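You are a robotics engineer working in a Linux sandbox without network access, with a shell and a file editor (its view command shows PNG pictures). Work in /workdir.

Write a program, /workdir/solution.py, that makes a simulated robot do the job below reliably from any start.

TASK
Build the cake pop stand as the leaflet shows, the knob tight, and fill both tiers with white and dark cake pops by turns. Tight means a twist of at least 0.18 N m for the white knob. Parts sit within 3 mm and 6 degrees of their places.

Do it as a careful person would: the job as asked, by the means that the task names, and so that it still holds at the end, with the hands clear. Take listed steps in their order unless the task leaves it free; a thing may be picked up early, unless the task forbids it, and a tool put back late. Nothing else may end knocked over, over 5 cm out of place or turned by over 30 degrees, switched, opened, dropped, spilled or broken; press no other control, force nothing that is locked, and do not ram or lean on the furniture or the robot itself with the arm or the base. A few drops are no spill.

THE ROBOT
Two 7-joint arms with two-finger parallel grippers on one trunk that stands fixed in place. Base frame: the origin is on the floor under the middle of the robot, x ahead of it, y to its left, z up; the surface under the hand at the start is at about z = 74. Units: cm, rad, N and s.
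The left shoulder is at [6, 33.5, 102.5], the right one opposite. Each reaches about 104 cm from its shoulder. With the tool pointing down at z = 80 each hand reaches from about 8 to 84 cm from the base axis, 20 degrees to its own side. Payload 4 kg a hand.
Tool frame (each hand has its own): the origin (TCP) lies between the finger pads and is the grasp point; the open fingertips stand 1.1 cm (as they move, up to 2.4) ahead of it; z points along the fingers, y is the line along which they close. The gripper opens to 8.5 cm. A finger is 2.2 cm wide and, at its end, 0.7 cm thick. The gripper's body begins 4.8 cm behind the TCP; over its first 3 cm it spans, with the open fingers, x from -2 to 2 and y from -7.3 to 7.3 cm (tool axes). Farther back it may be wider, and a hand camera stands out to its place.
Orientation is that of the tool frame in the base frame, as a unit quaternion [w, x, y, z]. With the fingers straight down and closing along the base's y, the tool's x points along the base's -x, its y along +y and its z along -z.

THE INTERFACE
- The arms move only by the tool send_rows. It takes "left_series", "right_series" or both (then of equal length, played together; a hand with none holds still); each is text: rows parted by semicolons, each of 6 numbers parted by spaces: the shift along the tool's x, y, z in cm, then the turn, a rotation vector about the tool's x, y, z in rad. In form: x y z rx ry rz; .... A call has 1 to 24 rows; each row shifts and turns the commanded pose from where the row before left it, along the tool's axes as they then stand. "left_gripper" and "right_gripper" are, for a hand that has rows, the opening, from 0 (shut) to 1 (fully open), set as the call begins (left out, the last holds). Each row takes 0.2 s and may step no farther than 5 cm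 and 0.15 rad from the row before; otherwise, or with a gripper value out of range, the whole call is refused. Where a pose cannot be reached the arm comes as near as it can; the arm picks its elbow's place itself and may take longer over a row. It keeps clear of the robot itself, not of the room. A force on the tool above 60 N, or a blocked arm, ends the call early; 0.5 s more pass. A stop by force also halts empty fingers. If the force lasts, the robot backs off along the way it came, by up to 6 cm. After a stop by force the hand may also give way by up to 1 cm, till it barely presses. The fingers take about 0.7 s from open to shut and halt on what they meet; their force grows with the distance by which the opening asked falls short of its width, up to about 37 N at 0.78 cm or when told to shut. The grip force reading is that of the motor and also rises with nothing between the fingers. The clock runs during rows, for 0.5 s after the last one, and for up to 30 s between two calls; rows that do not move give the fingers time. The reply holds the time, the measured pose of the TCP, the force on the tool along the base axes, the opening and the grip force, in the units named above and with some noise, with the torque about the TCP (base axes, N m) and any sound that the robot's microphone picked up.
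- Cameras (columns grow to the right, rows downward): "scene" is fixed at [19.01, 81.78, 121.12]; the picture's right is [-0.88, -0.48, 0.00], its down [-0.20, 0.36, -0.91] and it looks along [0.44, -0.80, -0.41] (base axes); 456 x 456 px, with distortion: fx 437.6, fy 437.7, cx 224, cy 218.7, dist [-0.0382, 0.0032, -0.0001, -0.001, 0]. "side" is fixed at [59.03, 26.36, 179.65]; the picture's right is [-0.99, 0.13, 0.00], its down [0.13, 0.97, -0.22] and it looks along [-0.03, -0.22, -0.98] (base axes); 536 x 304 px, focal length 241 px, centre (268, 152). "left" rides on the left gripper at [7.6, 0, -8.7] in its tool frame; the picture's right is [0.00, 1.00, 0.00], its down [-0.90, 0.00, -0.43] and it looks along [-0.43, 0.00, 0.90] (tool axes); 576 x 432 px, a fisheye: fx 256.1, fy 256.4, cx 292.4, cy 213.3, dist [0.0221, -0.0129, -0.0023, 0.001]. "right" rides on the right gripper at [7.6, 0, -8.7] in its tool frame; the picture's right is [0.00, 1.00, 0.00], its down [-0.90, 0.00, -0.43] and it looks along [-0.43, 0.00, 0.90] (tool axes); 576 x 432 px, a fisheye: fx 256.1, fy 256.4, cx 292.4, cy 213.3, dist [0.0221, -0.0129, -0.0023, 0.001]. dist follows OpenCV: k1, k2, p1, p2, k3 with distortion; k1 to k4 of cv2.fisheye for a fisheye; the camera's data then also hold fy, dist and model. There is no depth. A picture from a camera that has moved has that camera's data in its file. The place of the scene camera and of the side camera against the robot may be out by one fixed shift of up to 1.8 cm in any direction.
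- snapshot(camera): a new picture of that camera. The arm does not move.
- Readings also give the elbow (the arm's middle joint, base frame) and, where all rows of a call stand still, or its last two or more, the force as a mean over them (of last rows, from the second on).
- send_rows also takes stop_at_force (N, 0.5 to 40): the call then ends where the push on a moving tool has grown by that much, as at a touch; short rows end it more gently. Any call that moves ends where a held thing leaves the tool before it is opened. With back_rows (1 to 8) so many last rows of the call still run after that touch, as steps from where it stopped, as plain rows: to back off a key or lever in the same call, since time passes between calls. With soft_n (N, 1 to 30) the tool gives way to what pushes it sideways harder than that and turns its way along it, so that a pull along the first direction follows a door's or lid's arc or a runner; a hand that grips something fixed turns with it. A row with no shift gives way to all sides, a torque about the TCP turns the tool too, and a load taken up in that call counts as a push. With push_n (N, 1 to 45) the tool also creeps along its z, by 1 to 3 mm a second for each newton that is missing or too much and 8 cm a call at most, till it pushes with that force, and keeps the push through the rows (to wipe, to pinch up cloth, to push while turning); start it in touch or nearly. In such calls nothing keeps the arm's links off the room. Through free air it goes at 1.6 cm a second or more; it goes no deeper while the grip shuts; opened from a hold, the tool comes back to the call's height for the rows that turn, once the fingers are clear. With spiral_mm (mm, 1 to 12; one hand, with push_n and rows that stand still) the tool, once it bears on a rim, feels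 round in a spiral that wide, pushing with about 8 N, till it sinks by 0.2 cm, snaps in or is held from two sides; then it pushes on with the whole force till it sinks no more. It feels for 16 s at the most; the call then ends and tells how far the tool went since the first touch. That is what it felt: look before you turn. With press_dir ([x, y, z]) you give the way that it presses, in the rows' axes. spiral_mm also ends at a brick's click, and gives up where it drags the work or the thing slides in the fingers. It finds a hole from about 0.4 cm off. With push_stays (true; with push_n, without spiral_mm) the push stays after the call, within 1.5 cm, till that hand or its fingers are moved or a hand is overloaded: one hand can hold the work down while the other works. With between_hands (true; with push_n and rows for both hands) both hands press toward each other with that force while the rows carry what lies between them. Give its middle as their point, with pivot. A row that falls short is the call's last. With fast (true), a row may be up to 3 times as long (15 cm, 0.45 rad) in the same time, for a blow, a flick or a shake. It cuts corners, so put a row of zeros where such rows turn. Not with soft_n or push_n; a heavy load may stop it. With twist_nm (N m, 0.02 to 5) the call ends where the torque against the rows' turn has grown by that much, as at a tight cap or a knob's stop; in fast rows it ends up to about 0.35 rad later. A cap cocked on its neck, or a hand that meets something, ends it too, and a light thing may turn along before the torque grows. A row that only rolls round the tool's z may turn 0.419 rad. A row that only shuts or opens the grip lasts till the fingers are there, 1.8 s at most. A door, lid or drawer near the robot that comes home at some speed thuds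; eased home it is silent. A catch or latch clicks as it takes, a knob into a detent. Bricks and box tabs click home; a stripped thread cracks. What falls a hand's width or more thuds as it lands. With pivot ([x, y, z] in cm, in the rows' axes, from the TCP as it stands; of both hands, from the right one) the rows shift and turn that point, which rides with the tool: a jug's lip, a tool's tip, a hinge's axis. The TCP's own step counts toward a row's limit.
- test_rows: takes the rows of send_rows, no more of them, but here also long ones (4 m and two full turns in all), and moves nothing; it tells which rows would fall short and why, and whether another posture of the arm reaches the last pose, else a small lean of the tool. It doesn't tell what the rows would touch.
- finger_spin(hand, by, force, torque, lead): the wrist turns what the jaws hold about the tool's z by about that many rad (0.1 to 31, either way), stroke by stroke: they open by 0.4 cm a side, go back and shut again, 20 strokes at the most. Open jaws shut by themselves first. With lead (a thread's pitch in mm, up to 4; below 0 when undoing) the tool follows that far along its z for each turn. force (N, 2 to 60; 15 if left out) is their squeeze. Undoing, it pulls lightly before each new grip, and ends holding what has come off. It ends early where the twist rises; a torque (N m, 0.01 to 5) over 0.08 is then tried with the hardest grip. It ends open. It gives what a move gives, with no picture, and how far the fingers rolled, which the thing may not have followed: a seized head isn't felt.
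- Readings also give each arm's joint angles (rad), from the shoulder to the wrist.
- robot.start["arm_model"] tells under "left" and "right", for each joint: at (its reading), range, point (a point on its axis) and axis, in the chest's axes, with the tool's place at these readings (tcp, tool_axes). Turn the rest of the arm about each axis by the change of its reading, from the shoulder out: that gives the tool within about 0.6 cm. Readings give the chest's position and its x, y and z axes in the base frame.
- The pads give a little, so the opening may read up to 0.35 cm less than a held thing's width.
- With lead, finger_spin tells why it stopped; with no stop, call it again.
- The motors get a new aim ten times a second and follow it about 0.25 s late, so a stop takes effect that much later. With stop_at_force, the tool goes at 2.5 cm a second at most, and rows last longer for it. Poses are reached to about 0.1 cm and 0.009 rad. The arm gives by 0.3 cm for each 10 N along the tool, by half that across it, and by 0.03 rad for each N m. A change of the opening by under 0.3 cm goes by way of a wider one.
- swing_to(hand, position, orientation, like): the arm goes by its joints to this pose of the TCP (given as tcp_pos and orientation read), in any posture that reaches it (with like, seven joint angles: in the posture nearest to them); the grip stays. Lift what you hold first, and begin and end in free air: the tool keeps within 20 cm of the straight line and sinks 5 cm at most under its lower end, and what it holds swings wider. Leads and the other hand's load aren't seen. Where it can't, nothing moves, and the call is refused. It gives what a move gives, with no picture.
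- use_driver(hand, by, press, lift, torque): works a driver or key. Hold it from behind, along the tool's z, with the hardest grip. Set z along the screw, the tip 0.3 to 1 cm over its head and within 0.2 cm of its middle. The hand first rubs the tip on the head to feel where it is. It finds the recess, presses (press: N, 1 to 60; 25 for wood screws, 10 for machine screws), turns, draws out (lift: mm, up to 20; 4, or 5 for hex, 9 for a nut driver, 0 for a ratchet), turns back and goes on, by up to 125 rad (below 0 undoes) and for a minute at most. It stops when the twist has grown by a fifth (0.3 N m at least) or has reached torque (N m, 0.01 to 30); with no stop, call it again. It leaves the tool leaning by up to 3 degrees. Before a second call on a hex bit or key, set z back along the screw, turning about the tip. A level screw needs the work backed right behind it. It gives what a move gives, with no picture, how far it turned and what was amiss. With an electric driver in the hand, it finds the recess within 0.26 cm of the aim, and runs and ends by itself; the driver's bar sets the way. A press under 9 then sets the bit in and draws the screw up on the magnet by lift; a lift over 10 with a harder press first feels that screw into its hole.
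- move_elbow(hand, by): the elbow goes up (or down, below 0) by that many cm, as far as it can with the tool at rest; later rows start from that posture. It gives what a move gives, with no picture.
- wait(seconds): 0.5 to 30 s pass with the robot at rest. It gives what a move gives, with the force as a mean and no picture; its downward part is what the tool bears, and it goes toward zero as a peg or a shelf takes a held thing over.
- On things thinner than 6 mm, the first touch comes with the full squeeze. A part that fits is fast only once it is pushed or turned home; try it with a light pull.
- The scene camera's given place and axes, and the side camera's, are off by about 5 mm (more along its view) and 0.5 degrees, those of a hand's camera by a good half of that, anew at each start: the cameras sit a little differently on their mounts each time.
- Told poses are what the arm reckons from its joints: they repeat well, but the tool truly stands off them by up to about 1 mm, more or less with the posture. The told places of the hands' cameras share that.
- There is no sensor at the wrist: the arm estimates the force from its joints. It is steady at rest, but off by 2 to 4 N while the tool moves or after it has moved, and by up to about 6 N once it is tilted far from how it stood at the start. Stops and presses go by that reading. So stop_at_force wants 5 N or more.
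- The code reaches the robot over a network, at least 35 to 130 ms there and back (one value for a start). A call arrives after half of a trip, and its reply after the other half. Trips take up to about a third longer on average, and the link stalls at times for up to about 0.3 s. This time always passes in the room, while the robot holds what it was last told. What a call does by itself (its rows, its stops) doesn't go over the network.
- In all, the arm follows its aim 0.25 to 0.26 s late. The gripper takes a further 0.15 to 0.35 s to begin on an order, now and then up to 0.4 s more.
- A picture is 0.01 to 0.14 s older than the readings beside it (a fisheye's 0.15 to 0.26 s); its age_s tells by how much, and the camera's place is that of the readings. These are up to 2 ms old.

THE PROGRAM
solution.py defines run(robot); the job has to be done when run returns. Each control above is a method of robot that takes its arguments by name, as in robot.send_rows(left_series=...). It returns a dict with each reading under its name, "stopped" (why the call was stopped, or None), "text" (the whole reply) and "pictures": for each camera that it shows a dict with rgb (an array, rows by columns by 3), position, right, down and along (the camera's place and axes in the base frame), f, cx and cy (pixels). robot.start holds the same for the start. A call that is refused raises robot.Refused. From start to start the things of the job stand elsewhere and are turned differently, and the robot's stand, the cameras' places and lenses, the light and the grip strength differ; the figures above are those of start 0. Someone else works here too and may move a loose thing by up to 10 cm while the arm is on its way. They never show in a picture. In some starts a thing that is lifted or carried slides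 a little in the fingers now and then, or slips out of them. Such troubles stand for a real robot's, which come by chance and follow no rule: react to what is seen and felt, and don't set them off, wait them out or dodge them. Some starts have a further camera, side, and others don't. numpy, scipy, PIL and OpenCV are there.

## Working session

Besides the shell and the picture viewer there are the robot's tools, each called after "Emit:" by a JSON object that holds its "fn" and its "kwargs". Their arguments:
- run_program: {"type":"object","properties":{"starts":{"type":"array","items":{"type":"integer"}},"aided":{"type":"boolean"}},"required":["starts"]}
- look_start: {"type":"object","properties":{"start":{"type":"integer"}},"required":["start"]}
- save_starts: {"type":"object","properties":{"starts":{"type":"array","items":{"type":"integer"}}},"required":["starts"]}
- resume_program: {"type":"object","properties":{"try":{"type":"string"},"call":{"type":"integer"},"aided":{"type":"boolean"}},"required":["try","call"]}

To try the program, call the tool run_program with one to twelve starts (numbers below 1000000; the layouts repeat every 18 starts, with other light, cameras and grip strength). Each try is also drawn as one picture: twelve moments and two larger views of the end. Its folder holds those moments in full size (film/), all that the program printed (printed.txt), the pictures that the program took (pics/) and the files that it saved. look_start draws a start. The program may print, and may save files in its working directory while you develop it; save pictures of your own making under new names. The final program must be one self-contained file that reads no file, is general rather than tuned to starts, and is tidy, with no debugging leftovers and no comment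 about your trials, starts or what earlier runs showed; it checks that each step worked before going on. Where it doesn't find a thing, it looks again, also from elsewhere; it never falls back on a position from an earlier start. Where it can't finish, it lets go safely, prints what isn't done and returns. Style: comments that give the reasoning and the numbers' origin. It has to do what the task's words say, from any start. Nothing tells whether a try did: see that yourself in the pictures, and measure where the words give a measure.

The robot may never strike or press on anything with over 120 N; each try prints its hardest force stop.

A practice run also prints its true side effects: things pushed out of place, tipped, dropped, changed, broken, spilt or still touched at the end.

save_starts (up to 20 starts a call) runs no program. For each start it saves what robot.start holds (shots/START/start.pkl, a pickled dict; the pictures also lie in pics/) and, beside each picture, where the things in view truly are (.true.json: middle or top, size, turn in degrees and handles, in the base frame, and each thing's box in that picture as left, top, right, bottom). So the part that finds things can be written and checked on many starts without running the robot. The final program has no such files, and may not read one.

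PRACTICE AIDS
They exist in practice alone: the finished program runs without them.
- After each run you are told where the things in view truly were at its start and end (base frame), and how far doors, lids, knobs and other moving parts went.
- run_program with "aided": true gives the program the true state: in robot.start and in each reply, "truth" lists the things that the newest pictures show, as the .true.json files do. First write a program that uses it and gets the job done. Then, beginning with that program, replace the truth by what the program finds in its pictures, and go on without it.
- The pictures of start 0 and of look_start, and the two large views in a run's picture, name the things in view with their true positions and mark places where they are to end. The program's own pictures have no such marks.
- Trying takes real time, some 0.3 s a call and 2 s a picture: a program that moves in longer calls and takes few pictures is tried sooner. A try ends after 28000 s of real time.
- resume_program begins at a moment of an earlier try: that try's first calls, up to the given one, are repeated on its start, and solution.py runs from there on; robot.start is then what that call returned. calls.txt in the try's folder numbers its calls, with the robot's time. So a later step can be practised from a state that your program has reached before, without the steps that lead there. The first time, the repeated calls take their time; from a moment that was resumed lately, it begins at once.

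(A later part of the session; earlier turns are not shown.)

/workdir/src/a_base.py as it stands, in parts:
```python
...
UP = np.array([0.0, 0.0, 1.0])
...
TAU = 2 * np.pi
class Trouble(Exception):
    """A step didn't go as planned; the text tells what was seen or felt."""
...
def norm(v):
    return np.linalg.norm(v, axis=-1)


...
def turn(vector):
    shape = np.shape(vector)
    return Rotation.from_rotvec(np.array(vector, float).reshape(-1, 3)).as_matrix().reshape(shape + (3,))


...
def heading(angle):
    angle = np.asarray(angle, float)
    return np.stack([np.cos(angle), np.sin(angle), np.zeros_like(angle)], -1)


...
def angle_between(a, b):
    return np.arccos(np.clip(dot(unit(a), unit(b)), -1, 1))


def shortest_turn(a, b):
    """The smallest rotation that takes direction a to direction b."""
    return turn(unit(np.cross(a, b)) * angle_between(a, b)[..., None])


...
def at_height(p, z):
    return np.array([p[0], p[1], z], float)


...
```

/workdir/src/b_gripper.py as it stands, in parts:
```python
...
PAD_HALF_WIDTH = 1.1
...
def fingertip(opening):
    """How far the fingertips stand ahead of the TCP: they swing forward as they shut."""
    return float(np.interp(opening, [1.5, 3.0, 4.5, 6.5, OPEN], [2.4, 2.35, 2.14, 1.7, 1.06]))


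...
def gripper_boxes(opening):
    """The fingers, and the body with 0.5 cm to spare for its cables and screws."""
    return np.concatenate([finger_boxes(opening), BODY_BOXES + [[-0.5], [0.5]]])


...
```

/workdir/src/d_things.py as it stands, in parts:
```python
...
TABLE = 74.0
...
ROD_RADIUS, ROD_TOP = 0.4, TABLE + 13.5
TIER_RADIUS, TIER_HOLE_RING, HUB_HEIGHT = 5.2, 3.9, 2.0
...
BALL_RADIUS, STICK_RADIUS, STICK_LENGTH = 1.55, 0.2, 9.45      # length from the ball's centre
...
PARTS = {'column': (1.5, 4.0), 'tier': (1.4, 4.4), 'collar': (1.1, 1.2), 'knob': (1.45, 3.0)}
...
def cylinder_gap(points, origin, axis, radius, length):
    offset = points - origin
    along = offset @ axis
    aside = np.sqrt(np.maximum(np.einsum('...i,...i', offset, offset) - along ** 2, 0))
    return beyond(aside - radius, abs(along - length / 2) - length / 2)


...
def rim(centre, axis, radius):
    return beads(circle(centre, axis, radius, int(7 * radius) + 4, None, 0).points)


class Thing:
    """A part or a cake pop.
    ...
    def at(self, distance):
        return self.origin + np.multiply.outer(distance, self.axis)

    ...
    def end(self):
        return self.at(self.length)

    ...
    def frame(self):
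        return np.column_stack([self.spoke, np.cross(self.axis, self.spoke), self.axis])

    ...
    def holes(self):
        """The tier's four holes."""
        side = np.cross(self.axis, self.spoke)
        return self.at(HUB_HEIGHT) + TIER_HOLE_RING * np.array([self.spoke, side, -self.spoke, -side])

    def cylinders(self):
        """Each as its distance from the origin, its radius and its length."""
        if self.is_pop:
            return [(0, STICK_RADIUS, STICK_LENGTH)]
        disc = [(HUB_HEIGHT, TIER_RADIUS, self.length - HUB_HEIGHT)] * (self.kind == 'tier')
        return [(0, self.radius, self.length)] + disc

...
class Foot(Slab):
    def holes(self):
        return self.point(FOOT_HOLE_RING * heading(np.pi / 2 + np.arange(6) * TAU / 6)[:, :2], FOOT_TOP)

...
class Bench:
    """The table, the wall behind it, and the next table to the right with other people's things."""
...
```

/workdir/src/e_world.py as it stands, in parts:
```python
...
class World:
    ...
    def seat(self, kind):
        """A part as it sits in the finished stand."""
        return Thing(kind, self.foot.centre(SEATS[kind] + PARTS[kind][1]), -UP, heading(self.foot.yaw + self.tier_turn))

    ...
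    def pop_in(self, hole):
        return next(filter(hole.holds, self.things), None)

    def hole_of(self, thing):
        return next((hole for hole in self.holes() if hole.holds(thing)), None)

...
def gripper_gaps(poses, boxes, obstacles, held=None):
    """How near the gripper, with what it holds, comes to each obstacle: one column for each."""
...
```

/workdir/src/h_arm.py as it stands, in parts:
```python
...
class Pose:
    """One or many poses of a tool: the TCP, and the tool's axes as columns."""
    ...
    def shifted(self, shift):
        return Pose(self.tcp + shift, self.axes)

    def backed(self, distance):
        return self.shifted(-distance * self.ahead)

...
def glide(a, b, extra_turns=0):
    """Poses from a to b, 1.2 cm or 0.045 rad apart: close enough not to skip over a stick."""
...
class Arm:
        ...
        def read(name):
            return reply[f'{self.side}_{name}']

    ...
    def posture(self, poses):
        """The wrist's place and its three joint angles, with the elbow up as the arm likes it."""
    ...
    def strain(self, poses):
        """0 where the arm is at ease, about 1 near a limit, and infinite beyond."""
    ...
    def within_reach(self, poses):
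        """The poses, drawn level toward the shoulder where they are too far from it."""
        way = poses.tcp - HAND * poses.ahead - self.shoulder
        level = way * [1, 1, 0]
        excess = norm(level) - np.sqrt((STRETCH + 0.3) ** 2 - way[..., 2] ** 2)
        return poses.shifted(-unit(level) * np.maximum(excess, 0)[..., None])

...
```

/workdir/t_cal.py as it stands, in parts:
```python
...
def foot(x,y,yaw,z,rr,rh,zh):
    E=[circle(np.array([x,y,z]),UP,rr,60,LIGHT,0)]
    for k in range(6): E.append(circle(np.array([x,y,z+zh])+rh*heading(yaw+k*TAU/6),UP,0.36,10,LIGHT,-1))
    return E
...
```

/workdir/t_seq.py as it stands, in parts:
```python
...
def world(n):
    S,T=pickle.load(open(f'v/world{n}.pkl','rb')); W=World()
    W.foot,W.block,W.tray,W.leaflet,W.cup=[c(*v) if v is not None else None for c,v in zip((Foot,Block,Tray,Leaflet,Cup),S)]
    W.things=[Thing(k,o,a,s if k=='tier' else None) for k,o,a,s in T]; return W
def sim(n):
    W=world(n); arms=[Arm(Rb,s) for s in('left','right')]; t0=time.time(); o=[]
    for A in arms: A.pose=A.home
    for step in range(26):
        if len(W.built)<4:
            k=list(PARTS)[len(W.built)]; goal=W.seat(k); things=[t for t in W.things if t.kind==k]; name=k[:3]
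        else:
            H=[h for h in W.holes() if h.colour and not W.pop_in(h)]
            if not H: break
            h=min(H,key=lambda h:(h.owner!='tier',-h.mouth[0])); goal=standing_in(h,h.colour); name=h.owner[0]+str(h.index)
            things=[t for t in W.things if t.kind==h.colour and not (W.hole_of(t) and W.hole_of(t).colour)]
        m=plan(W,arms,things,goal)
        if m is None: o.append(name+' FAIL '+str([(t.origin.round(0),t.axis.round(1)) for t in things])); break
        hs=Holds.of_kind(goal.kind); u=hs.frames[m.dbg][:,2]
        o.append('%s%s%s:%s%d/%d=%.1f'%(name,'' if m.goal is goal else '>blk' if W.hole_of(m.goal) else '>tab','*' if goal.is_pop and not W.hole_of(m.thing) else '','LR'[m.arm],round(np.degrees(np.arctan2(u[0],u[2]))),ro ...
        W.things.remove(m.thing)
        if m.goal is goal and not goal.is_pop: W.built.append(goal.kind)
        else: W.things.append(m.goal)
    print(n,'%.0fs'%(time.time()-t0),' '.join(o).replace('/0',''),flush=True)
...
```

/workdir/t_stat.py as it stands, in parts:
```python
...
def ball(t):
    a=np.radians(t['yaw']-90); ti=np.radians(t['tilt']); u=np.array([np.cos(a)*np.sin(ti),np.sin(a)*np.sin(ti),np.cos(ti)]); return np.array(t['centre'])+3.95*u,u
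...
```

View /workdir/v/f.png

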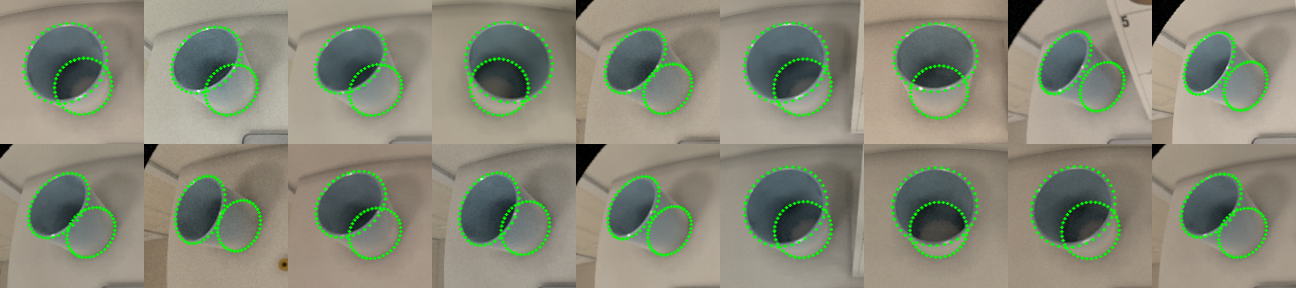

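```bash
cd /workdir; cat > src/i_plan.py <<'E'


# ------------------------------------------------------------------ planning

# Ways to take a thing in ever tighter places: how far above the usual place the fingers stay
# (as a share of the grip's depth) and how far to the side of it, how much wider than the
# thing they open, and what that costs in safety.  The last suits straight walls alone.
STYLES = np.array([(0.0, 0.0, 1.8, 0.0), (0.27, 0.0, 1.8, 0.3), (0.27, 0.0, 0.8, 1.2), (0.1, 0.5, 1.2, 1.5),
                   (0.1, -0.5, 1.2, 1.5), (0.5, 0.0, 0.8, 2.2), (1.1, 0.0, 1.2, 4.0)])
HOVER = 6.0         # from here the camera checks a thing before the fingers go round it
RELEASE = 1.0       # the fingers let go by this much
RELAY_COST = 3.0    # of setting a thing down on the way, to take it anew


class Holds:
    """Ways for a thing to sit in the fingers: its origin and its frame in the tool's axes.

    The fingers close on `width`, `depth` behind their tips and `along` the thing's axis.
    The axis is pitched from the tool's z toward the camera, and yawed toward a finger.
    """

    def __init__(self, width, depth, alongs, pitches, yaws=(0,)):
        along, pitch, yaw = np.array(list(itertools.product(alongs, np.radians(pitches), np.radians(yaws)))).T
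        aims = np.column_stack([np.cos(yaw) * np.sin(pitch), np.sin(yaw), np.cos(yaw) * np.cos(pitch)])
        self.width, self.depth, self.frames = width, depth, shortest_turn(UP, aims)
        self.origins = (fingertip(width) - depth) * UP - along[:, None] * aims
        self.costs = np.minimum(pitch ** 2 * np.where(pitch < 0, 1.5, 1), 2.5) + 3 * yaw ** 2

    @classmethod
    def of(cls, arm):
        """The one hold that an arm has."""
        holds = cls(arm.width, 0, [0], [0])
        holds.origins, holds.frames = arm.held.origin[None], arm.held.frame[None]
        return holds

    def poses(self, thing, count):
        """The tool's poses for each hold, in `count` even steps round the thing's axis."""
        spins = turn(np.multiply.outer(np.arange(count) * TAU / count, UP))
        axes = thing.frame @ spins @ np.swapaxes(self.frames, 1, 2)[:, None]
        return Pose(thing.origin - np.einsum('hsij,hj->hsi', axes, self.origins), axes)


PITCHES = (0, 15, 30, 45, 60, -15, -30, -45, -60)
# The hub is only 2 cm high and the collar 1.2 cm.  A stick that is pitched away from the
# camera by 20 to 55 degrees hides behind its ball; one that lies is 82 degrees from plumb.
HOLDS = {'column': Holds(3.0, 1.1, [1.2], PITCHES + (90,)), 'tier': Holds(2.8, 1.1, [0.6], PITCHES),
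         'collar': Holds(2.2, 0.5, [0.4], PITCHES + (90,)), 'knob': Holds(2.9, 1.1, [1.3], PITCHES + (90, 135))}
HOLDS['white'] = HOLDS['dark'] = Holds(
    2 * BALL_RADIUS, 1.1, [0], (0, 15, 30, 42, 54, 66, 82, 100, -15, -66, -82, -100, -115, -130), (0, 20, -20, 40, -40))
# Where there is no room for the fingers beside its ball, a pop is fetched out by its stick.
STICK_HOLDS = Holds(2 * STICK_RADIUS, 0.7, [3.2, 4.5, 6.5], (67, 82, 97, 112, -67, -82, -97, -112, -127))


def unease(poses, boxes, obstacles):
    """The cost of coming near things: slight at 1 cm, and infinite within what the cameras may err by."""
    if not len(poses):
        return np.zeros(0)
    gaps = gripper_gaps(poses, boxes, obstacles)
    return np.where(gaps < 0.12, np.inf, 4 * np.exp(-abs(gaps) / 0.3)).sum(1)


def jaws(width, spare):
    """All that the fingers sweep as they shut on a thing."""
    tip = fingertip(width)
    swept = [[-PAD_HALF_WIDTH, -(width + spare) / 2, tip - 3.75], [PAD_HALF_WIDTH, (width + spare) / 2, tip]]
    return np.concatenate([gripper_boxes(width + spare), [swept]])


class Bulk:
    """The part of a thing that the fingers have to keep off: the tier's disc, or the ball when they take the stick."""

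    def __init__(self, thing):
        self.thing = thing

    def gap(self, points):
        if self.thing.is_pop:
            return norm(points - self.thing.origin) - BALL_RADIUS
        start, *size = self.thing.cylinders()[1]
        return cylinder_gap(points, self.thing.at(start), self.thing.axis, *size)

    def beads(self):
        return self.thing.beads()[:1] if self.thing.is_pop else rim(self.thing.at(HUB_HEIGHT), self.thing.axis, TIER_RADIUS)


def rise_of(thing, world):
    """How far a thing has to move straight up or down to be free of its place."""
    hole = world.hole_of(thing)
    if hole:
        return hole.depth + 1.8
    on_rod = not thing.is_pop and norm((thing.origin - world.foot.middle)[:2]) < 1
    return ROD_TOP + 1.2 - thing.end[2] if on_rod else 2.5


class Stances:
    """For each arm and hold, the best pose in which to take a thing where it is, or to leave it there."""

    def __init__(self, world, arms, thing, holds, taking, without=()):
        self.thing, self.holds, self.rise = thing, holds, rise_of(thing, world)
        self.obstacles = world.obstacles(thing, *without)
        poses = holds.poses(thing, 4 if thing.kind == 'tier' and not taking else 24)
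        stops = poses, poses.backed(HOVER if taking else 4.0), poses.shifted(self.rise * UP)
        costs = np.array([np.max([arm.strain(stop) for stop in stops], 0) for arm in arms])
        # Beyond 70 degrees of lean the forearm, which isn't modelled, would come too low.
        lean = angle_between(poses.ahead, -UP)
        costs += np.where(lean > np.radians(70), np.inf, 0.5 * lean ** 2)
        alive = np.isfinite(costs).any(0)
        crowding, self.styles = np.full(alive.shape, np.inf), np.zeros(alive.shape, int)
        crowding[alive], self.styles[alive] = (self.taking if taking else self.leaving)(poses[alive])
        costs += crowding
        self.poses, self.spins, self.costs = poses, costs.argmin(-1), costs.min(-1)

    def taking(self, poses):
        thing, width = self.thing, self.holds.width
        obstacles = self.obstacles + [Bulk(thing)] * (thing.kind == 'tier' or self.holds is STICK_HOLDS)
        best, styles = np.full(len(poses), np.inf), np.zeros(len(poses), int)
        for style, (_, _, spare, extra) in enumerate(STYLES[:-1] if thing.is_pop else STYLES):
            styled = self.styled(poses, style)
            # Most poses fail at the table, which is quick to test.
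            tried = np.isfinite(unease(styled, jaws(width, spare), [Bench()])) & (best > extra + 0.5)
            cost = np.full(len(poses), np.inf)
            cost[tried] = extra + unease(styled[tried], jaws(width, spare), obstacles)
            styles[cost < best], best = style, np.minimum(best, cost)
        return self.with_way_in(best, poses), styles

    def leaving(self, poses):
        # Laid on the table, a thing may drop its last 0.3 cm.
        low = poses.shifted(0.3 * UP * (self.rise == 2.5))
        return self.with_way_in(unease(low, gripper_boxes(self.holds.width + RELEASE), self.obstacles), poses), 0

    def with_way_in(self, costs, poses):
        """The costs, raised where the way in or out is tighter than the place itself."""
        for passing in (poses.backed(3.5), poses.shifted(0.5 * self.rise * UP), poses.shifted(self.rise * UP)):
            alive = np.isfinite(costs)
            costs[alive] = np.maximum(costs[alive], unease(passing[alive], gripper_boxes(self.holds.width), self.obstacles))
        return costs

    def styled(self, poses, style):
        higher, aside = STYLES[style, :2]
        return poses.shifted(higher * self.holds.depth * UP + aside * poses.axes[..., 0])

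    def pose(self, arm, hold):
        """The pose, and how much wider than the thing the fingers open."""
        index = hold, self.spins[arm, hold]
        return self.styled(self.poses[index], self.styles[index]), STYLES[self.styles[index], 2]


class Move:
    """The best way to take a thing from one place to another in one hold."""

    def __init__(self, source, target):
        costs = source.costs + target.costs + source.holds.costs
        if target.thing.kind == 'knob' and target.rise != 2.5:
            costs[:, 1:] = np.inf       # to be spun, it has to sit along the tool's axis
        self.arm, hold = np.unravel_index(costs.argmin(), costs.shape)
        self.cost, self.thing, self.goal, self.width = costs.min(), source.thing, target.thing, source.holds.width
        self.pose, self.spare = source.pose(self.arm, hold)
        self.dbg = source.holds.frames[hold][:, 2], source.styles[hold, source.spins[self.arm, hold]]


def standing_in(hole, colour):
    return Thing(colour, hole.ball)


def rests(world, thing):
    """Where a thing could wait to be taken anew: on free table near the robot, or in the block."""
    others = world.obstacles(thing)[1:]
    spots = np.array(list(itertools.product(range(42, 76, 2), range(-44, 50, 2), [TABLE + 1.0])))
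    free = np.minimum.reduce([other.gap(spots) for other in others])
    merit = np.minimum(free - 10, 0) - 0.03 * norm(spots - thing.origin) - 0.08 * abs(spots[:, 0] - 55)
    chosen = []
    for spot in spots[np.argsort(-merit)]:
        if len(chosen) < 3 and all(norm(spot - other) > 15 for other in chosen):
            chosen.append(spot)
    places = []
    for spot in chosen:
        if not thing.is_pop:
            places.append(Thing(thing.kind, at_height(spot, TABLE + thing.length)))
        # A knob that stands on its head is turned over by way of its side.
        if thing.is_pop or thing.kind == 'knob' and thing.axis[2] > 0.5:
            slope = (BALL_RADIUS - STICK_RADIUS) / STICK_LENGTH * thing.is_pop
            places += [Thing(thing.kind, at_height(spot, TABLE + thing.radius) - 2 * way, way - slope * UP)
                       for way in heading(np.radians([-100, -50, 0, 50, 100]))]
    places = [place for place in places if min(other.gap(place.beads()[:, :3]).min() for other in others) > 2]
    spare_holes = [hole for hole in world.holes() if not hole.colour and not world.pop_in(hole)]
    return places + [standing_in(hole, thing.kind) for hole in spare_holes if thing.is_pop]


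def relay(world, arms, source, target):
    """The first move of the best way by a rest, and the cost of both moves."""
    thing, best = source.thing, (None, np.inf)
    places = rests(world, thing)
    by_stick = [Stances(world, arms, thing, STICK_HOLDS, True)] if thing.is_pop else []
    for place in places:
        then = None
        for start in [source] + by_stick * (not world.hole_of(place)):
            if np.min(start.costs + start.holds.costs) + RELAY_COST > best[1]:
                continue
            first = Move(start, Stances(world, arms, place, start.holds, False, [thing]))
            if first.cost + RELAY_COST < best[1]:
                then = then or Move(Stances(world, arms, place, source.holds, True, [thing]), target)
                # A rest from which the goal is still out of reach is better than no move at all.
                best = min(best, (first, first.cost + RELAY_COST + min(then.cost, 30)), key=lambda pair: pair[1])
    return best


def plan(world, arms, things, goal):
    """The next move toward getting one of the things to the goal, or None."""
    holds = HOLDS[goal.kind]
    target = Stances(world, arms, goal, holds, False)
    sources = [Stances(world, arms, thing, holds, True) for thing in things]
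    moves = [Move(source, target) for source in sources]
    # Pops that lie about fit few holes directly, so they go first where they do.
    best = min(moves, key=lambda move: move.cost + RELAY_COST * bool(world.hole_of(move.thing)))
    if best.cost < 7:
        return best
    options = [(move, move.cost) for move in moves] + [relay(world, arms, source, target) for source in sources]
    best, cost = min(options, key=lambda pair: pair[1])
    return best if np.isfinite(cost) else None


def route(arm, goal, obstacles):
    """Legs of a free path to a pose: up, across and down, no higher than need be."""
    start, boxes = arm.pose, gripper_boxes(arm.opening)
    # The wrist has to turn the way that keeps its last joint in range.
    extra_turns = min((0, 1, -1), key=lambda turns: abs(np.unwrap(arm.posture(glide(start, goal, turns))[3])).max())
    ends = np.minimum(*(gripper_gaps(pose[None], boxes, obstacles, arm.held)[0] for pose in (start, goal)))
    options = []
    for height in np.arange(max(start.tcp[2], goal.tcp[2]), 113, 2.5):
        top_start, top_goal = (Pose(at_height(pose.tcp, height), pose.axes) for pose in (start, goal))
        legs = [arm.within_reach(leg) for leg in (glide(start, top_start), glide(top_start, top_goal, extra_turns),
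                                                  glide(top_goal, goal))]
        up, over, down = (gripper_gaps(leg, boxes, obstacles, arm.held).min(0) for leg in legs)
        # The quick way across wants 2.5 cm to spare; up and down may be as tight as the ends are.
        lack = max(np.max(np.minimum(ends, 1.0) - 0.1 - np.minimum(up, down)), 0.2 * (2.5 - over.min()))
        options.append((lack, min(up.min(), over.min() - 0.5, down.min()), legs))
        if lack <= 0:
            break
    lack, gap, legs = min(options, key=lambda option: option[0])
    if gap < 0.1:
        raise Trouble(f'there is no free way for the {arm.side} hand')
    return legs
E
python3 - <<'E'
s=open('t_seq.py').read()
s=s.replace("hs=Holds.of_kind(goal.kind); u=hs.frames[m.dbg][:,2]","u=m.dbg[0]").replace("'LR'[m.arm],","'LR'[m.arm]+'s'*(m.width<1)+' abcdef'[m.dbg[1]].strip(),").replace("name=k[:3]","name=k[:4]")
open('t_seq.py','w').write(s)
E
cat > seq.sh <<'E'
export OMP_NUM_THREADS=1 OPENBLAS_NUM_THREADS=1; (python3 t_seq.py 0 2 4 6 8 10 12 14 16 > v/o0 2>&1 & python3 t_seq.py 1 3 5 7 9 11 13 15 17 > v/o1 2>&1; wait); cat v/o0 v/o1 | sed -E 's/ [a-z0-9]+\*?:[LRa-f]+[-0-9/]+=[0-3]\.[0-9]//g'
E
bash seq.sh
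```

```text
0 9s f2*:Rb42=6.8
2 14s f2>tab*:Re100=8.4 f1>tab*:Lsc67=7.0
4 10s coll:Lc0=4.4 f3*:La66=4.3 f1>tab*:Rsb82=5.4
6 15s f0*:Ra66/-20=6.3 f1>tab*:Ra-115=6.1 f2>tab*:Rse82=8.3
8 11s f1 FAIL [(array([85., -2., 76.]), array([-0.2, -1. , -0.1]))]
10 13s coll:La-15=4.1 f0*:La66/-20=4.1 f2>tab*:Rd100/-40=11.6
12 11s f3*:Ra54/40=5.1 f1>tab*:Rsb82=6.3
14 10s f5*:La66=4.8 f1*:Ra54=4.2 f2 FAIL [(array([ 74., -11.,  76.]), array([-0.2, -1. , -0.2]))]
16 33s f5>blk*:Ra66=3.4 f0>blk*:Ra-66=4.1 f3*:Ra54/40=5.7 f1>tab*:Rsa82=5.0 f2>tab*:Ra100/-20=6.1
1 16s f1>tab*:Ra-115=6.5 f2>tab*:Ra-115/-40=9.1
3 21s coll:Lf0=7.9 f3*:Le66/-20=10.4 f1*:Re66/20=8.8 f2*:Ra54=5.8
5 22s f5*:La66/20=5.8 f3*:Le54/-40=7.5 f1>tab*:Ra-115=6.2
7 12s f0*:La66/-20=4.4 f2>tab*:Ra-115=7.0
9 35s coll:La-15=4.7 f5>blk*:Ra54/-40=5.8 f3*:Le-66/20=8.9 f1 FAIL [(array([68.,  5., 76.]), array([-0.5,  0.8,  0.5]))]
11 13s f1>tab*:Ra-115/40=9.0 f2*:Ra54=4.6
13 17s f2>tab*:Rsa-112=7.9 f1>tab*:Ra-115=5.9
15 7s f0*:Ra66/-20=5.5 f1*:Ra-66=6.4 f2*:La54/-20=6.2
17 17s f3*:La66=4.0 f0*:La66/-20=4.0 f2>tab*:La82/-40=7.8 f1*:Re42/-20=7.1
```

```bash
cd /workdir; cat > t_why.py <<'E'
from t_seq import *
def why(n,c,strip=True):
    W=world(n); arms=[Arm(Rb,s) for s in('left','right')]; t=min(W.things,key=lambda t:norm(t.origin[:2]-c))
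    if strip: W.things=[t]
    for H in (HOLDS[t.kind],STICK_HOLDS):
        S=Stances(W,arms,t,H,True); c=S.costs+H.costs; print(n,'best',np.sort(c.ravel())[:4])
        P=H.poses(t,24); st=np.array([np.max([a.strain(p) for p in (P,P.backed(6),P.shifted(2.5*UP))],0) for a in arms]).min(0); ok=np.isfinite(st)&(angle_between(P.ahead,-UP)<1.22)
        obs=W.obstacles(t)+[Bulk(t)]*(H is STICK_HOLDS); Q=S.styled(P[ok],2); G=gripper_gaps(Q,jaws(H.width,0.8),obs); idx=np.argwhere(ok)
        for k in np.argsort(-G.min(1))[:3]:
            u=H.frames[idx[k][0]][:,2]; print('  ',round(np.degrees(np.arctan2(u[0],u[2]))),round(np.degrees(np.arcsin(u[1]))),Q.ahead[k],'strain %.1f'%st[tuple(idx[k])],{type(o).__name__:round(float(g),2) for o,g in zip(obs,G[k]) if g<1})
why(8,[85,-2]); why(14,[74,-11]); why(9,[68,5])
E
python3 t_why.py
```

```text
8 best [6.17 7.66 8.66 8.72]
   -130 20 [ 0.41  0.63 -0.67] strain 0.1 {'Bench': 0.27, 'Block': 0.39}
   -115 40 [ 0.36  0.37 -0.85] strain 0.6 {'Bench': 0.19}
   -130 40 [ 0.51  0.49 -0.7 ] strain 0.7 {'Bench': 0.11, 'Block': 0.56}
8 best [inf inf inf inf]
   112 0 [ 0.34  0.43 -0.84] strain 0.3 {'Bench': -0.14, 'Block': -0.16, 'Bulk': 0.34}
   -112 0 [ 0.34  0.43 -0.84] strain 0.3 {'Bench': -0.14, 'Block': -0.16, 'Bulk': 0.34}
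   -112 0 [ 0.34  0.43 -0.84] strain 0.2 {'Bench': -0.31, 'Block': -0.3}
14 best [inf inf inf inf]
   -115 40 [ 0.36  0.43 -0.83] strain 0.4 {'Bench': 0.11, 'Block': -0.18}
   100 -40 [ 0.38  0.24 -0.89] strain 1.1 {'Bench': 0.27, 'Block': -0.26}
   -100 40 [ 0.38  0.24 -0.89] strain 0.8 {'Bench': 0.27, 'Block': -0.26}
14 best [inf inf inf inf]
   97 0 [ 0.05  0.3  -0.95] strain 0.0 {'Bench': 0.15, 'Block': -0.11, 'Bulk': 0.47}
   -97 0 [ 0.05  0.3  -0.95] strain 0.0 {'Bench': 0.15, 'Block': -0.11, 'Bulk': 0.47}
   -82 0 [ 0.01  0.04 -1.  ] strain 0.7 {'Bench': 0.4, 'Block': -0.13, 'Bulk': 0.51}
9 best [4.5  5.08 5.31 6.91]
   -130 20 [ 0.03 -0.18 -0.98] strain 0.0 {'Bench': 0.56, 'Foot': 0.87, 'Block': 0.68}
   -115 20 [ 0.06  0.12 -0.99] strain 0.3 {'Bench': 0.5, 'Foot': 0.88, 'Block': 0.52}
   -130 20 [ 0.21 -0.07 -0.97] strain 0.0 {'Bench': 0.23, 'Foot': 0.58}
9 best [2.85 3.14 3.17 3.51]
   -112 0 [-0.05  0.09 -1.  ] strain 0.2 {}
   112 0 [-0.05  0.09 -1.  ] strain 0.7 {}
   112 0 [ 0.16  0.2  -0.97] strain 0.0 {'Foot': 0.85}
```

```bash
cd /workdir; python3 - <<'E'
s=open('src/i_plan.py').read()
a=s.index("class Bulk:"); b=s.index("def rise_of")
s=s[:a]+'''class Rest_:
    pass


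'''+s[b:]
s=s.replace('''class Rest_:
    pass
''','''class Bulk:
    """What of a thing the fingers have to keep off: the tier's disc, and a pop's stick or its ball."""

    def __init__(self, thing, holds):
        self.thing = thing
        if holds is STICK_HOLDS:
            self.spheres = beads(thing.origin, BALL_RADIUS)
        elif thing.is_pop:
            self.spheres = beads(thing.at(np.geomspace(1.7, STICK_LENGTH, 16)), STICK_RADIUS)
        else:
            self.spheres = beads([])

    def gap(self, points):
        if self.thing.kind != 'tier':
            return np.full(points.shape[:-1], np.inf)
        start, *size = self.thing.cylinders()[1]
        return cylinder_gap(points, self.thing.at(start), self.thing.axis, *size)

    def beads(self):
        return self.spheres
''')
s=s.replace('''        obstacles = self.obstacles + [Bulk(thing)] * (thing.kind == 'tier' or self.holds is STICK_HOLDS)
''','')
s=s.replace('''            # Most poses fail at the table, which is quick to test.
            tried = np.isfinite(unease(styled, jaws(width, spare), [Bench()])) & (best > extra + 0.5)
            cost = np.full(len(poses), np.inf)
            cost[tried] = extra + unease(styled[tried], jaws(width, spare), obstacles)
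''','''            cost = np.where(best > extra + 0.5, extra, np.inf)
            # Most poses fail at the table, which is quick to test.
            for boxes, obstacles in ((jaws(width, spare), self.obstacles[:1]), (jaws(width, spare), self.obstacles[1:]),
                                     (gripper_boxes(width), [Bulk(thing, self.holds)])):
                alive = np.isfinite(cost)
                cost[alive] += unease(styled[alive], boxes, obstacles)
''')
s=s.replace("(0, 20, -20, 40, -40))","\n    (0, 20, -20, 40, -40, 55, -55))").replace("3 * yaw ** 2","2 * yaw ** 2")
open('src/i_plan.py','w').write(s)
s=open('t_seq.py').read()
a=s.index("        if len(W.built)<4:"); b=s.index("        u=m.dbg[0]")
s=s[:a]+'''        m=None
        inway=[t for t in W.things if t.is_pop and not W.hole_of(t) and W.foot.gap(t.beads()[:,:3]).min()<0.8]
        if inway and not W.built:
            m,c=relay(W,arms,Stances(W,arms,inway[0],HOLDS['white'],True),None); name='clr'; goal=inway[0]
        elif len(W.built)<4:
            k=list(PARTS)[len(W.built)]; goal=W.seat(k); things=[t for t in W.things if t.kind==k]; name=k[:4]; m=plan(W,arms,things,goal)
        else:
            H=[h for h in W.holes() if h.colour and not W.pop_in(h)]
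            if not H: break
            for h in sorted([h for h in H if h.owner==H[0].owner],key=lambda h:-h.mouth[0]):
                goal=standing_in(h,h.colour); name=h.owner[0]+str(h.index)
                things=[t for t in W.things if t.kind==h.colour and not (W.hole_of(t) and W.hole_of(t).colour)]
                m=plan(W,arms,things,goal)
                if m: break
        if m is None: o.append(name+' FAIL '+str([(t.origin.round(0),t.axis.round(1)) for t in things])); break
'''+s[b:]
open('t_seq.py','w').write(s)
s=open('src/i_plan.py').read()
s=s.replace('''                then = then or Move(Stances(world, arms, place, source.holds, True, [thing]), target)
''','''                again = again or Stances(world, arms, place, source.holds, True, [thing])
                then = Move(again, target).cost if target else np.min(again.costs + again.holds.costs)
''').replace("        then = None\n","        again = None\n").replace("min(then.cost, 30)","min(then, 30)")
open('src/i_plan.py','w').write(s)
E
sed -i 's/\[LRa-f\]/[LRa-fs]/' seq.sh; bash seq.sh
```

```text
0 11s f2*:Rb42=6.9
2 18s clr>tab*:Ls82=5.2 f2>tab*:Re100=8.4
4 13s coll:Lc0=4.4 f3*:La66=4.3 f1>tab*:Rsb82=5.3
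6 20s f0*:Ra66/-20=6.4 f1>tab*:Ra-115=6.1 f2>tab*:Rse82=8.3
8 20s f1>tab*:Rc-130/20=8.4
10 17s coll:La-15=4.1 f0*:La66/-20=4.3 f2>tab*:Rd100/-40=11.6
12 14s f3*:Re42/40=6.8 f1>tab*:Rsb82=6.3
14 13s f5*:La66=4.9 f1*:Ra54=4.2 f2 FAIL [(array([ 74., -11.,  76.]), array([-0.2, -1. , -0.2]))]
16 43s f5>blk*:Ra66=3.6 f0>blk*:Ra-66=4.1 f3*:Ra-66/-20=6.3 f1>tab*:Rsa82=5.0 f2>tab*:Ra100/-20=6.2
1 21s f3*:La66=4.0 f1>tab*:Ra-115=6.6 f2>tab*:Ra-115/-20=10.1
3 28s coll:Lf0=7.9 f3*:Le66/-20=10.5 f1*:Re66/20=9.1 f2*:Ra54=5.9
5 26s f5*:La66/20=6.0 f3*:Le54/-40=8.5 f1>tab*:Ra-115=6.3
7 15s f0*:La66/-20=4.5 f2>tab*:Ra-115=7.1
9 32s clr>tab*:Le-130/20=11.1 coll:La-15=4.7 f3*:Re42/-40=7.3 f1*:Le66/-20=10.0
11 17s f1>tab*:Re100/-40=9.7 f2*:Ra54=4.6
13 22s f2>tab*:Rsa-112=7.9 f1>tab*:Ra-115=5.9
15 10s f0*:Ra66/-20=5.6 f1*:Ra-66=6.4 f2*:La54/-20=6.4
17 25s f3*:La66=4.0 f0*:La66/-20=4.1 f2>tab*:Le82/-20=8.3 f1*:Re42/-20=7.1
```

```bash
cd /workdir; cat > t_why.py <<'E'
from t_seq import *
def why(n,c,strip=True):
    W=world(n); arms=[Arm(Rb,s) for s in('left','right')]; t=min(W.things,key=lambda t:norm(t.origin[:2]-c)); print(t.origin,t.axis,W.block.values)
    if strip: W.things=[t]
    for H in (HOLDS[t.kind],):
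      S=Stances(W,arms,t,H,True); c=S.costs+H.costs; print(n,'best',np.sort(c.ravel())[:4])
      P=H.poses(t,24); st=np.array([np.max([a.strain(p) for p in (P,P.backed(6),P.shifted(2.5*UP))],0) for a in arms]).min(0); ok=np.isfinite(st)&(angle_between(P.ahead,-UP)<1.22)
      for sty in (2,3,4):
        obs=W.obstacles(t); Q=S.styled(P[ok],sty); G=np.c_[gripper_gaps(Q,jaws(H.width,STYLES[sty,2]),obs),gripper_gaps(Q,gripper_boxes(H.width),[Bulk(t,H)])]; obs.append(Bulk(t,H)); idx=np.argwhere(ok)
        for k in np.argsort(-G.min(1))[:2]:
            u=H.frames[idx[k][0]][:,2]; print('  ',sty,round(np.degrees(np.arctan2(u[0],u[2]))),round(np.degrees(np.arcsin(u[1]))),Q.ahead[k],'strain %.1f'%st[tuple(idx[k])],{type(o).__name__:round(float(g),2) for o,g in zip(obs,G[k]) if g<1})
why(14,[74,-11])
E
python3 t_why.py
```

```text
[ 73.91 -10.94  75.55] [-0.16 -0.97 -0.18] [ 62.55 -19.36   0.  ]
14 best [inf inf inf inf]
   2 -82 55 [ 0.35  0.04 -0.94] strain 0.1 {'Bench': 0.25, 'Block': -0.12, 'Bulk': -0.12}
   2 100 -55 [ 0.12  0.26 -0.96] strain 1.0 {'Bench': 0.15, 'Block': 0.09, 'Bulk': -0.16}
   3 -100 55 [ 0.12  0.26 -0.96] strain 0.0 {'Bench': 0.07, 'Block': 0.38, 'Leaflet': 0.81, 'Bulk': 0.21}
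   3 -115 55 [ 0.35  0.36 -0.87] strain 0.5 {'Bench': 0.03, 'Block': 0.04, 'Bulk': 0.16}
   4 100 -55 [ 0.12  0.26 -0.96] strain 1.0 {'Bench': 0.07, 'Block': 0.38, 'Bulk': 0.21}
   4 82 -40 [ 0.09  0.06 -0.99] strain 1.1 {'Bench': 0.48, 'Block': -0.07, 'Bulk': 0.64}
```

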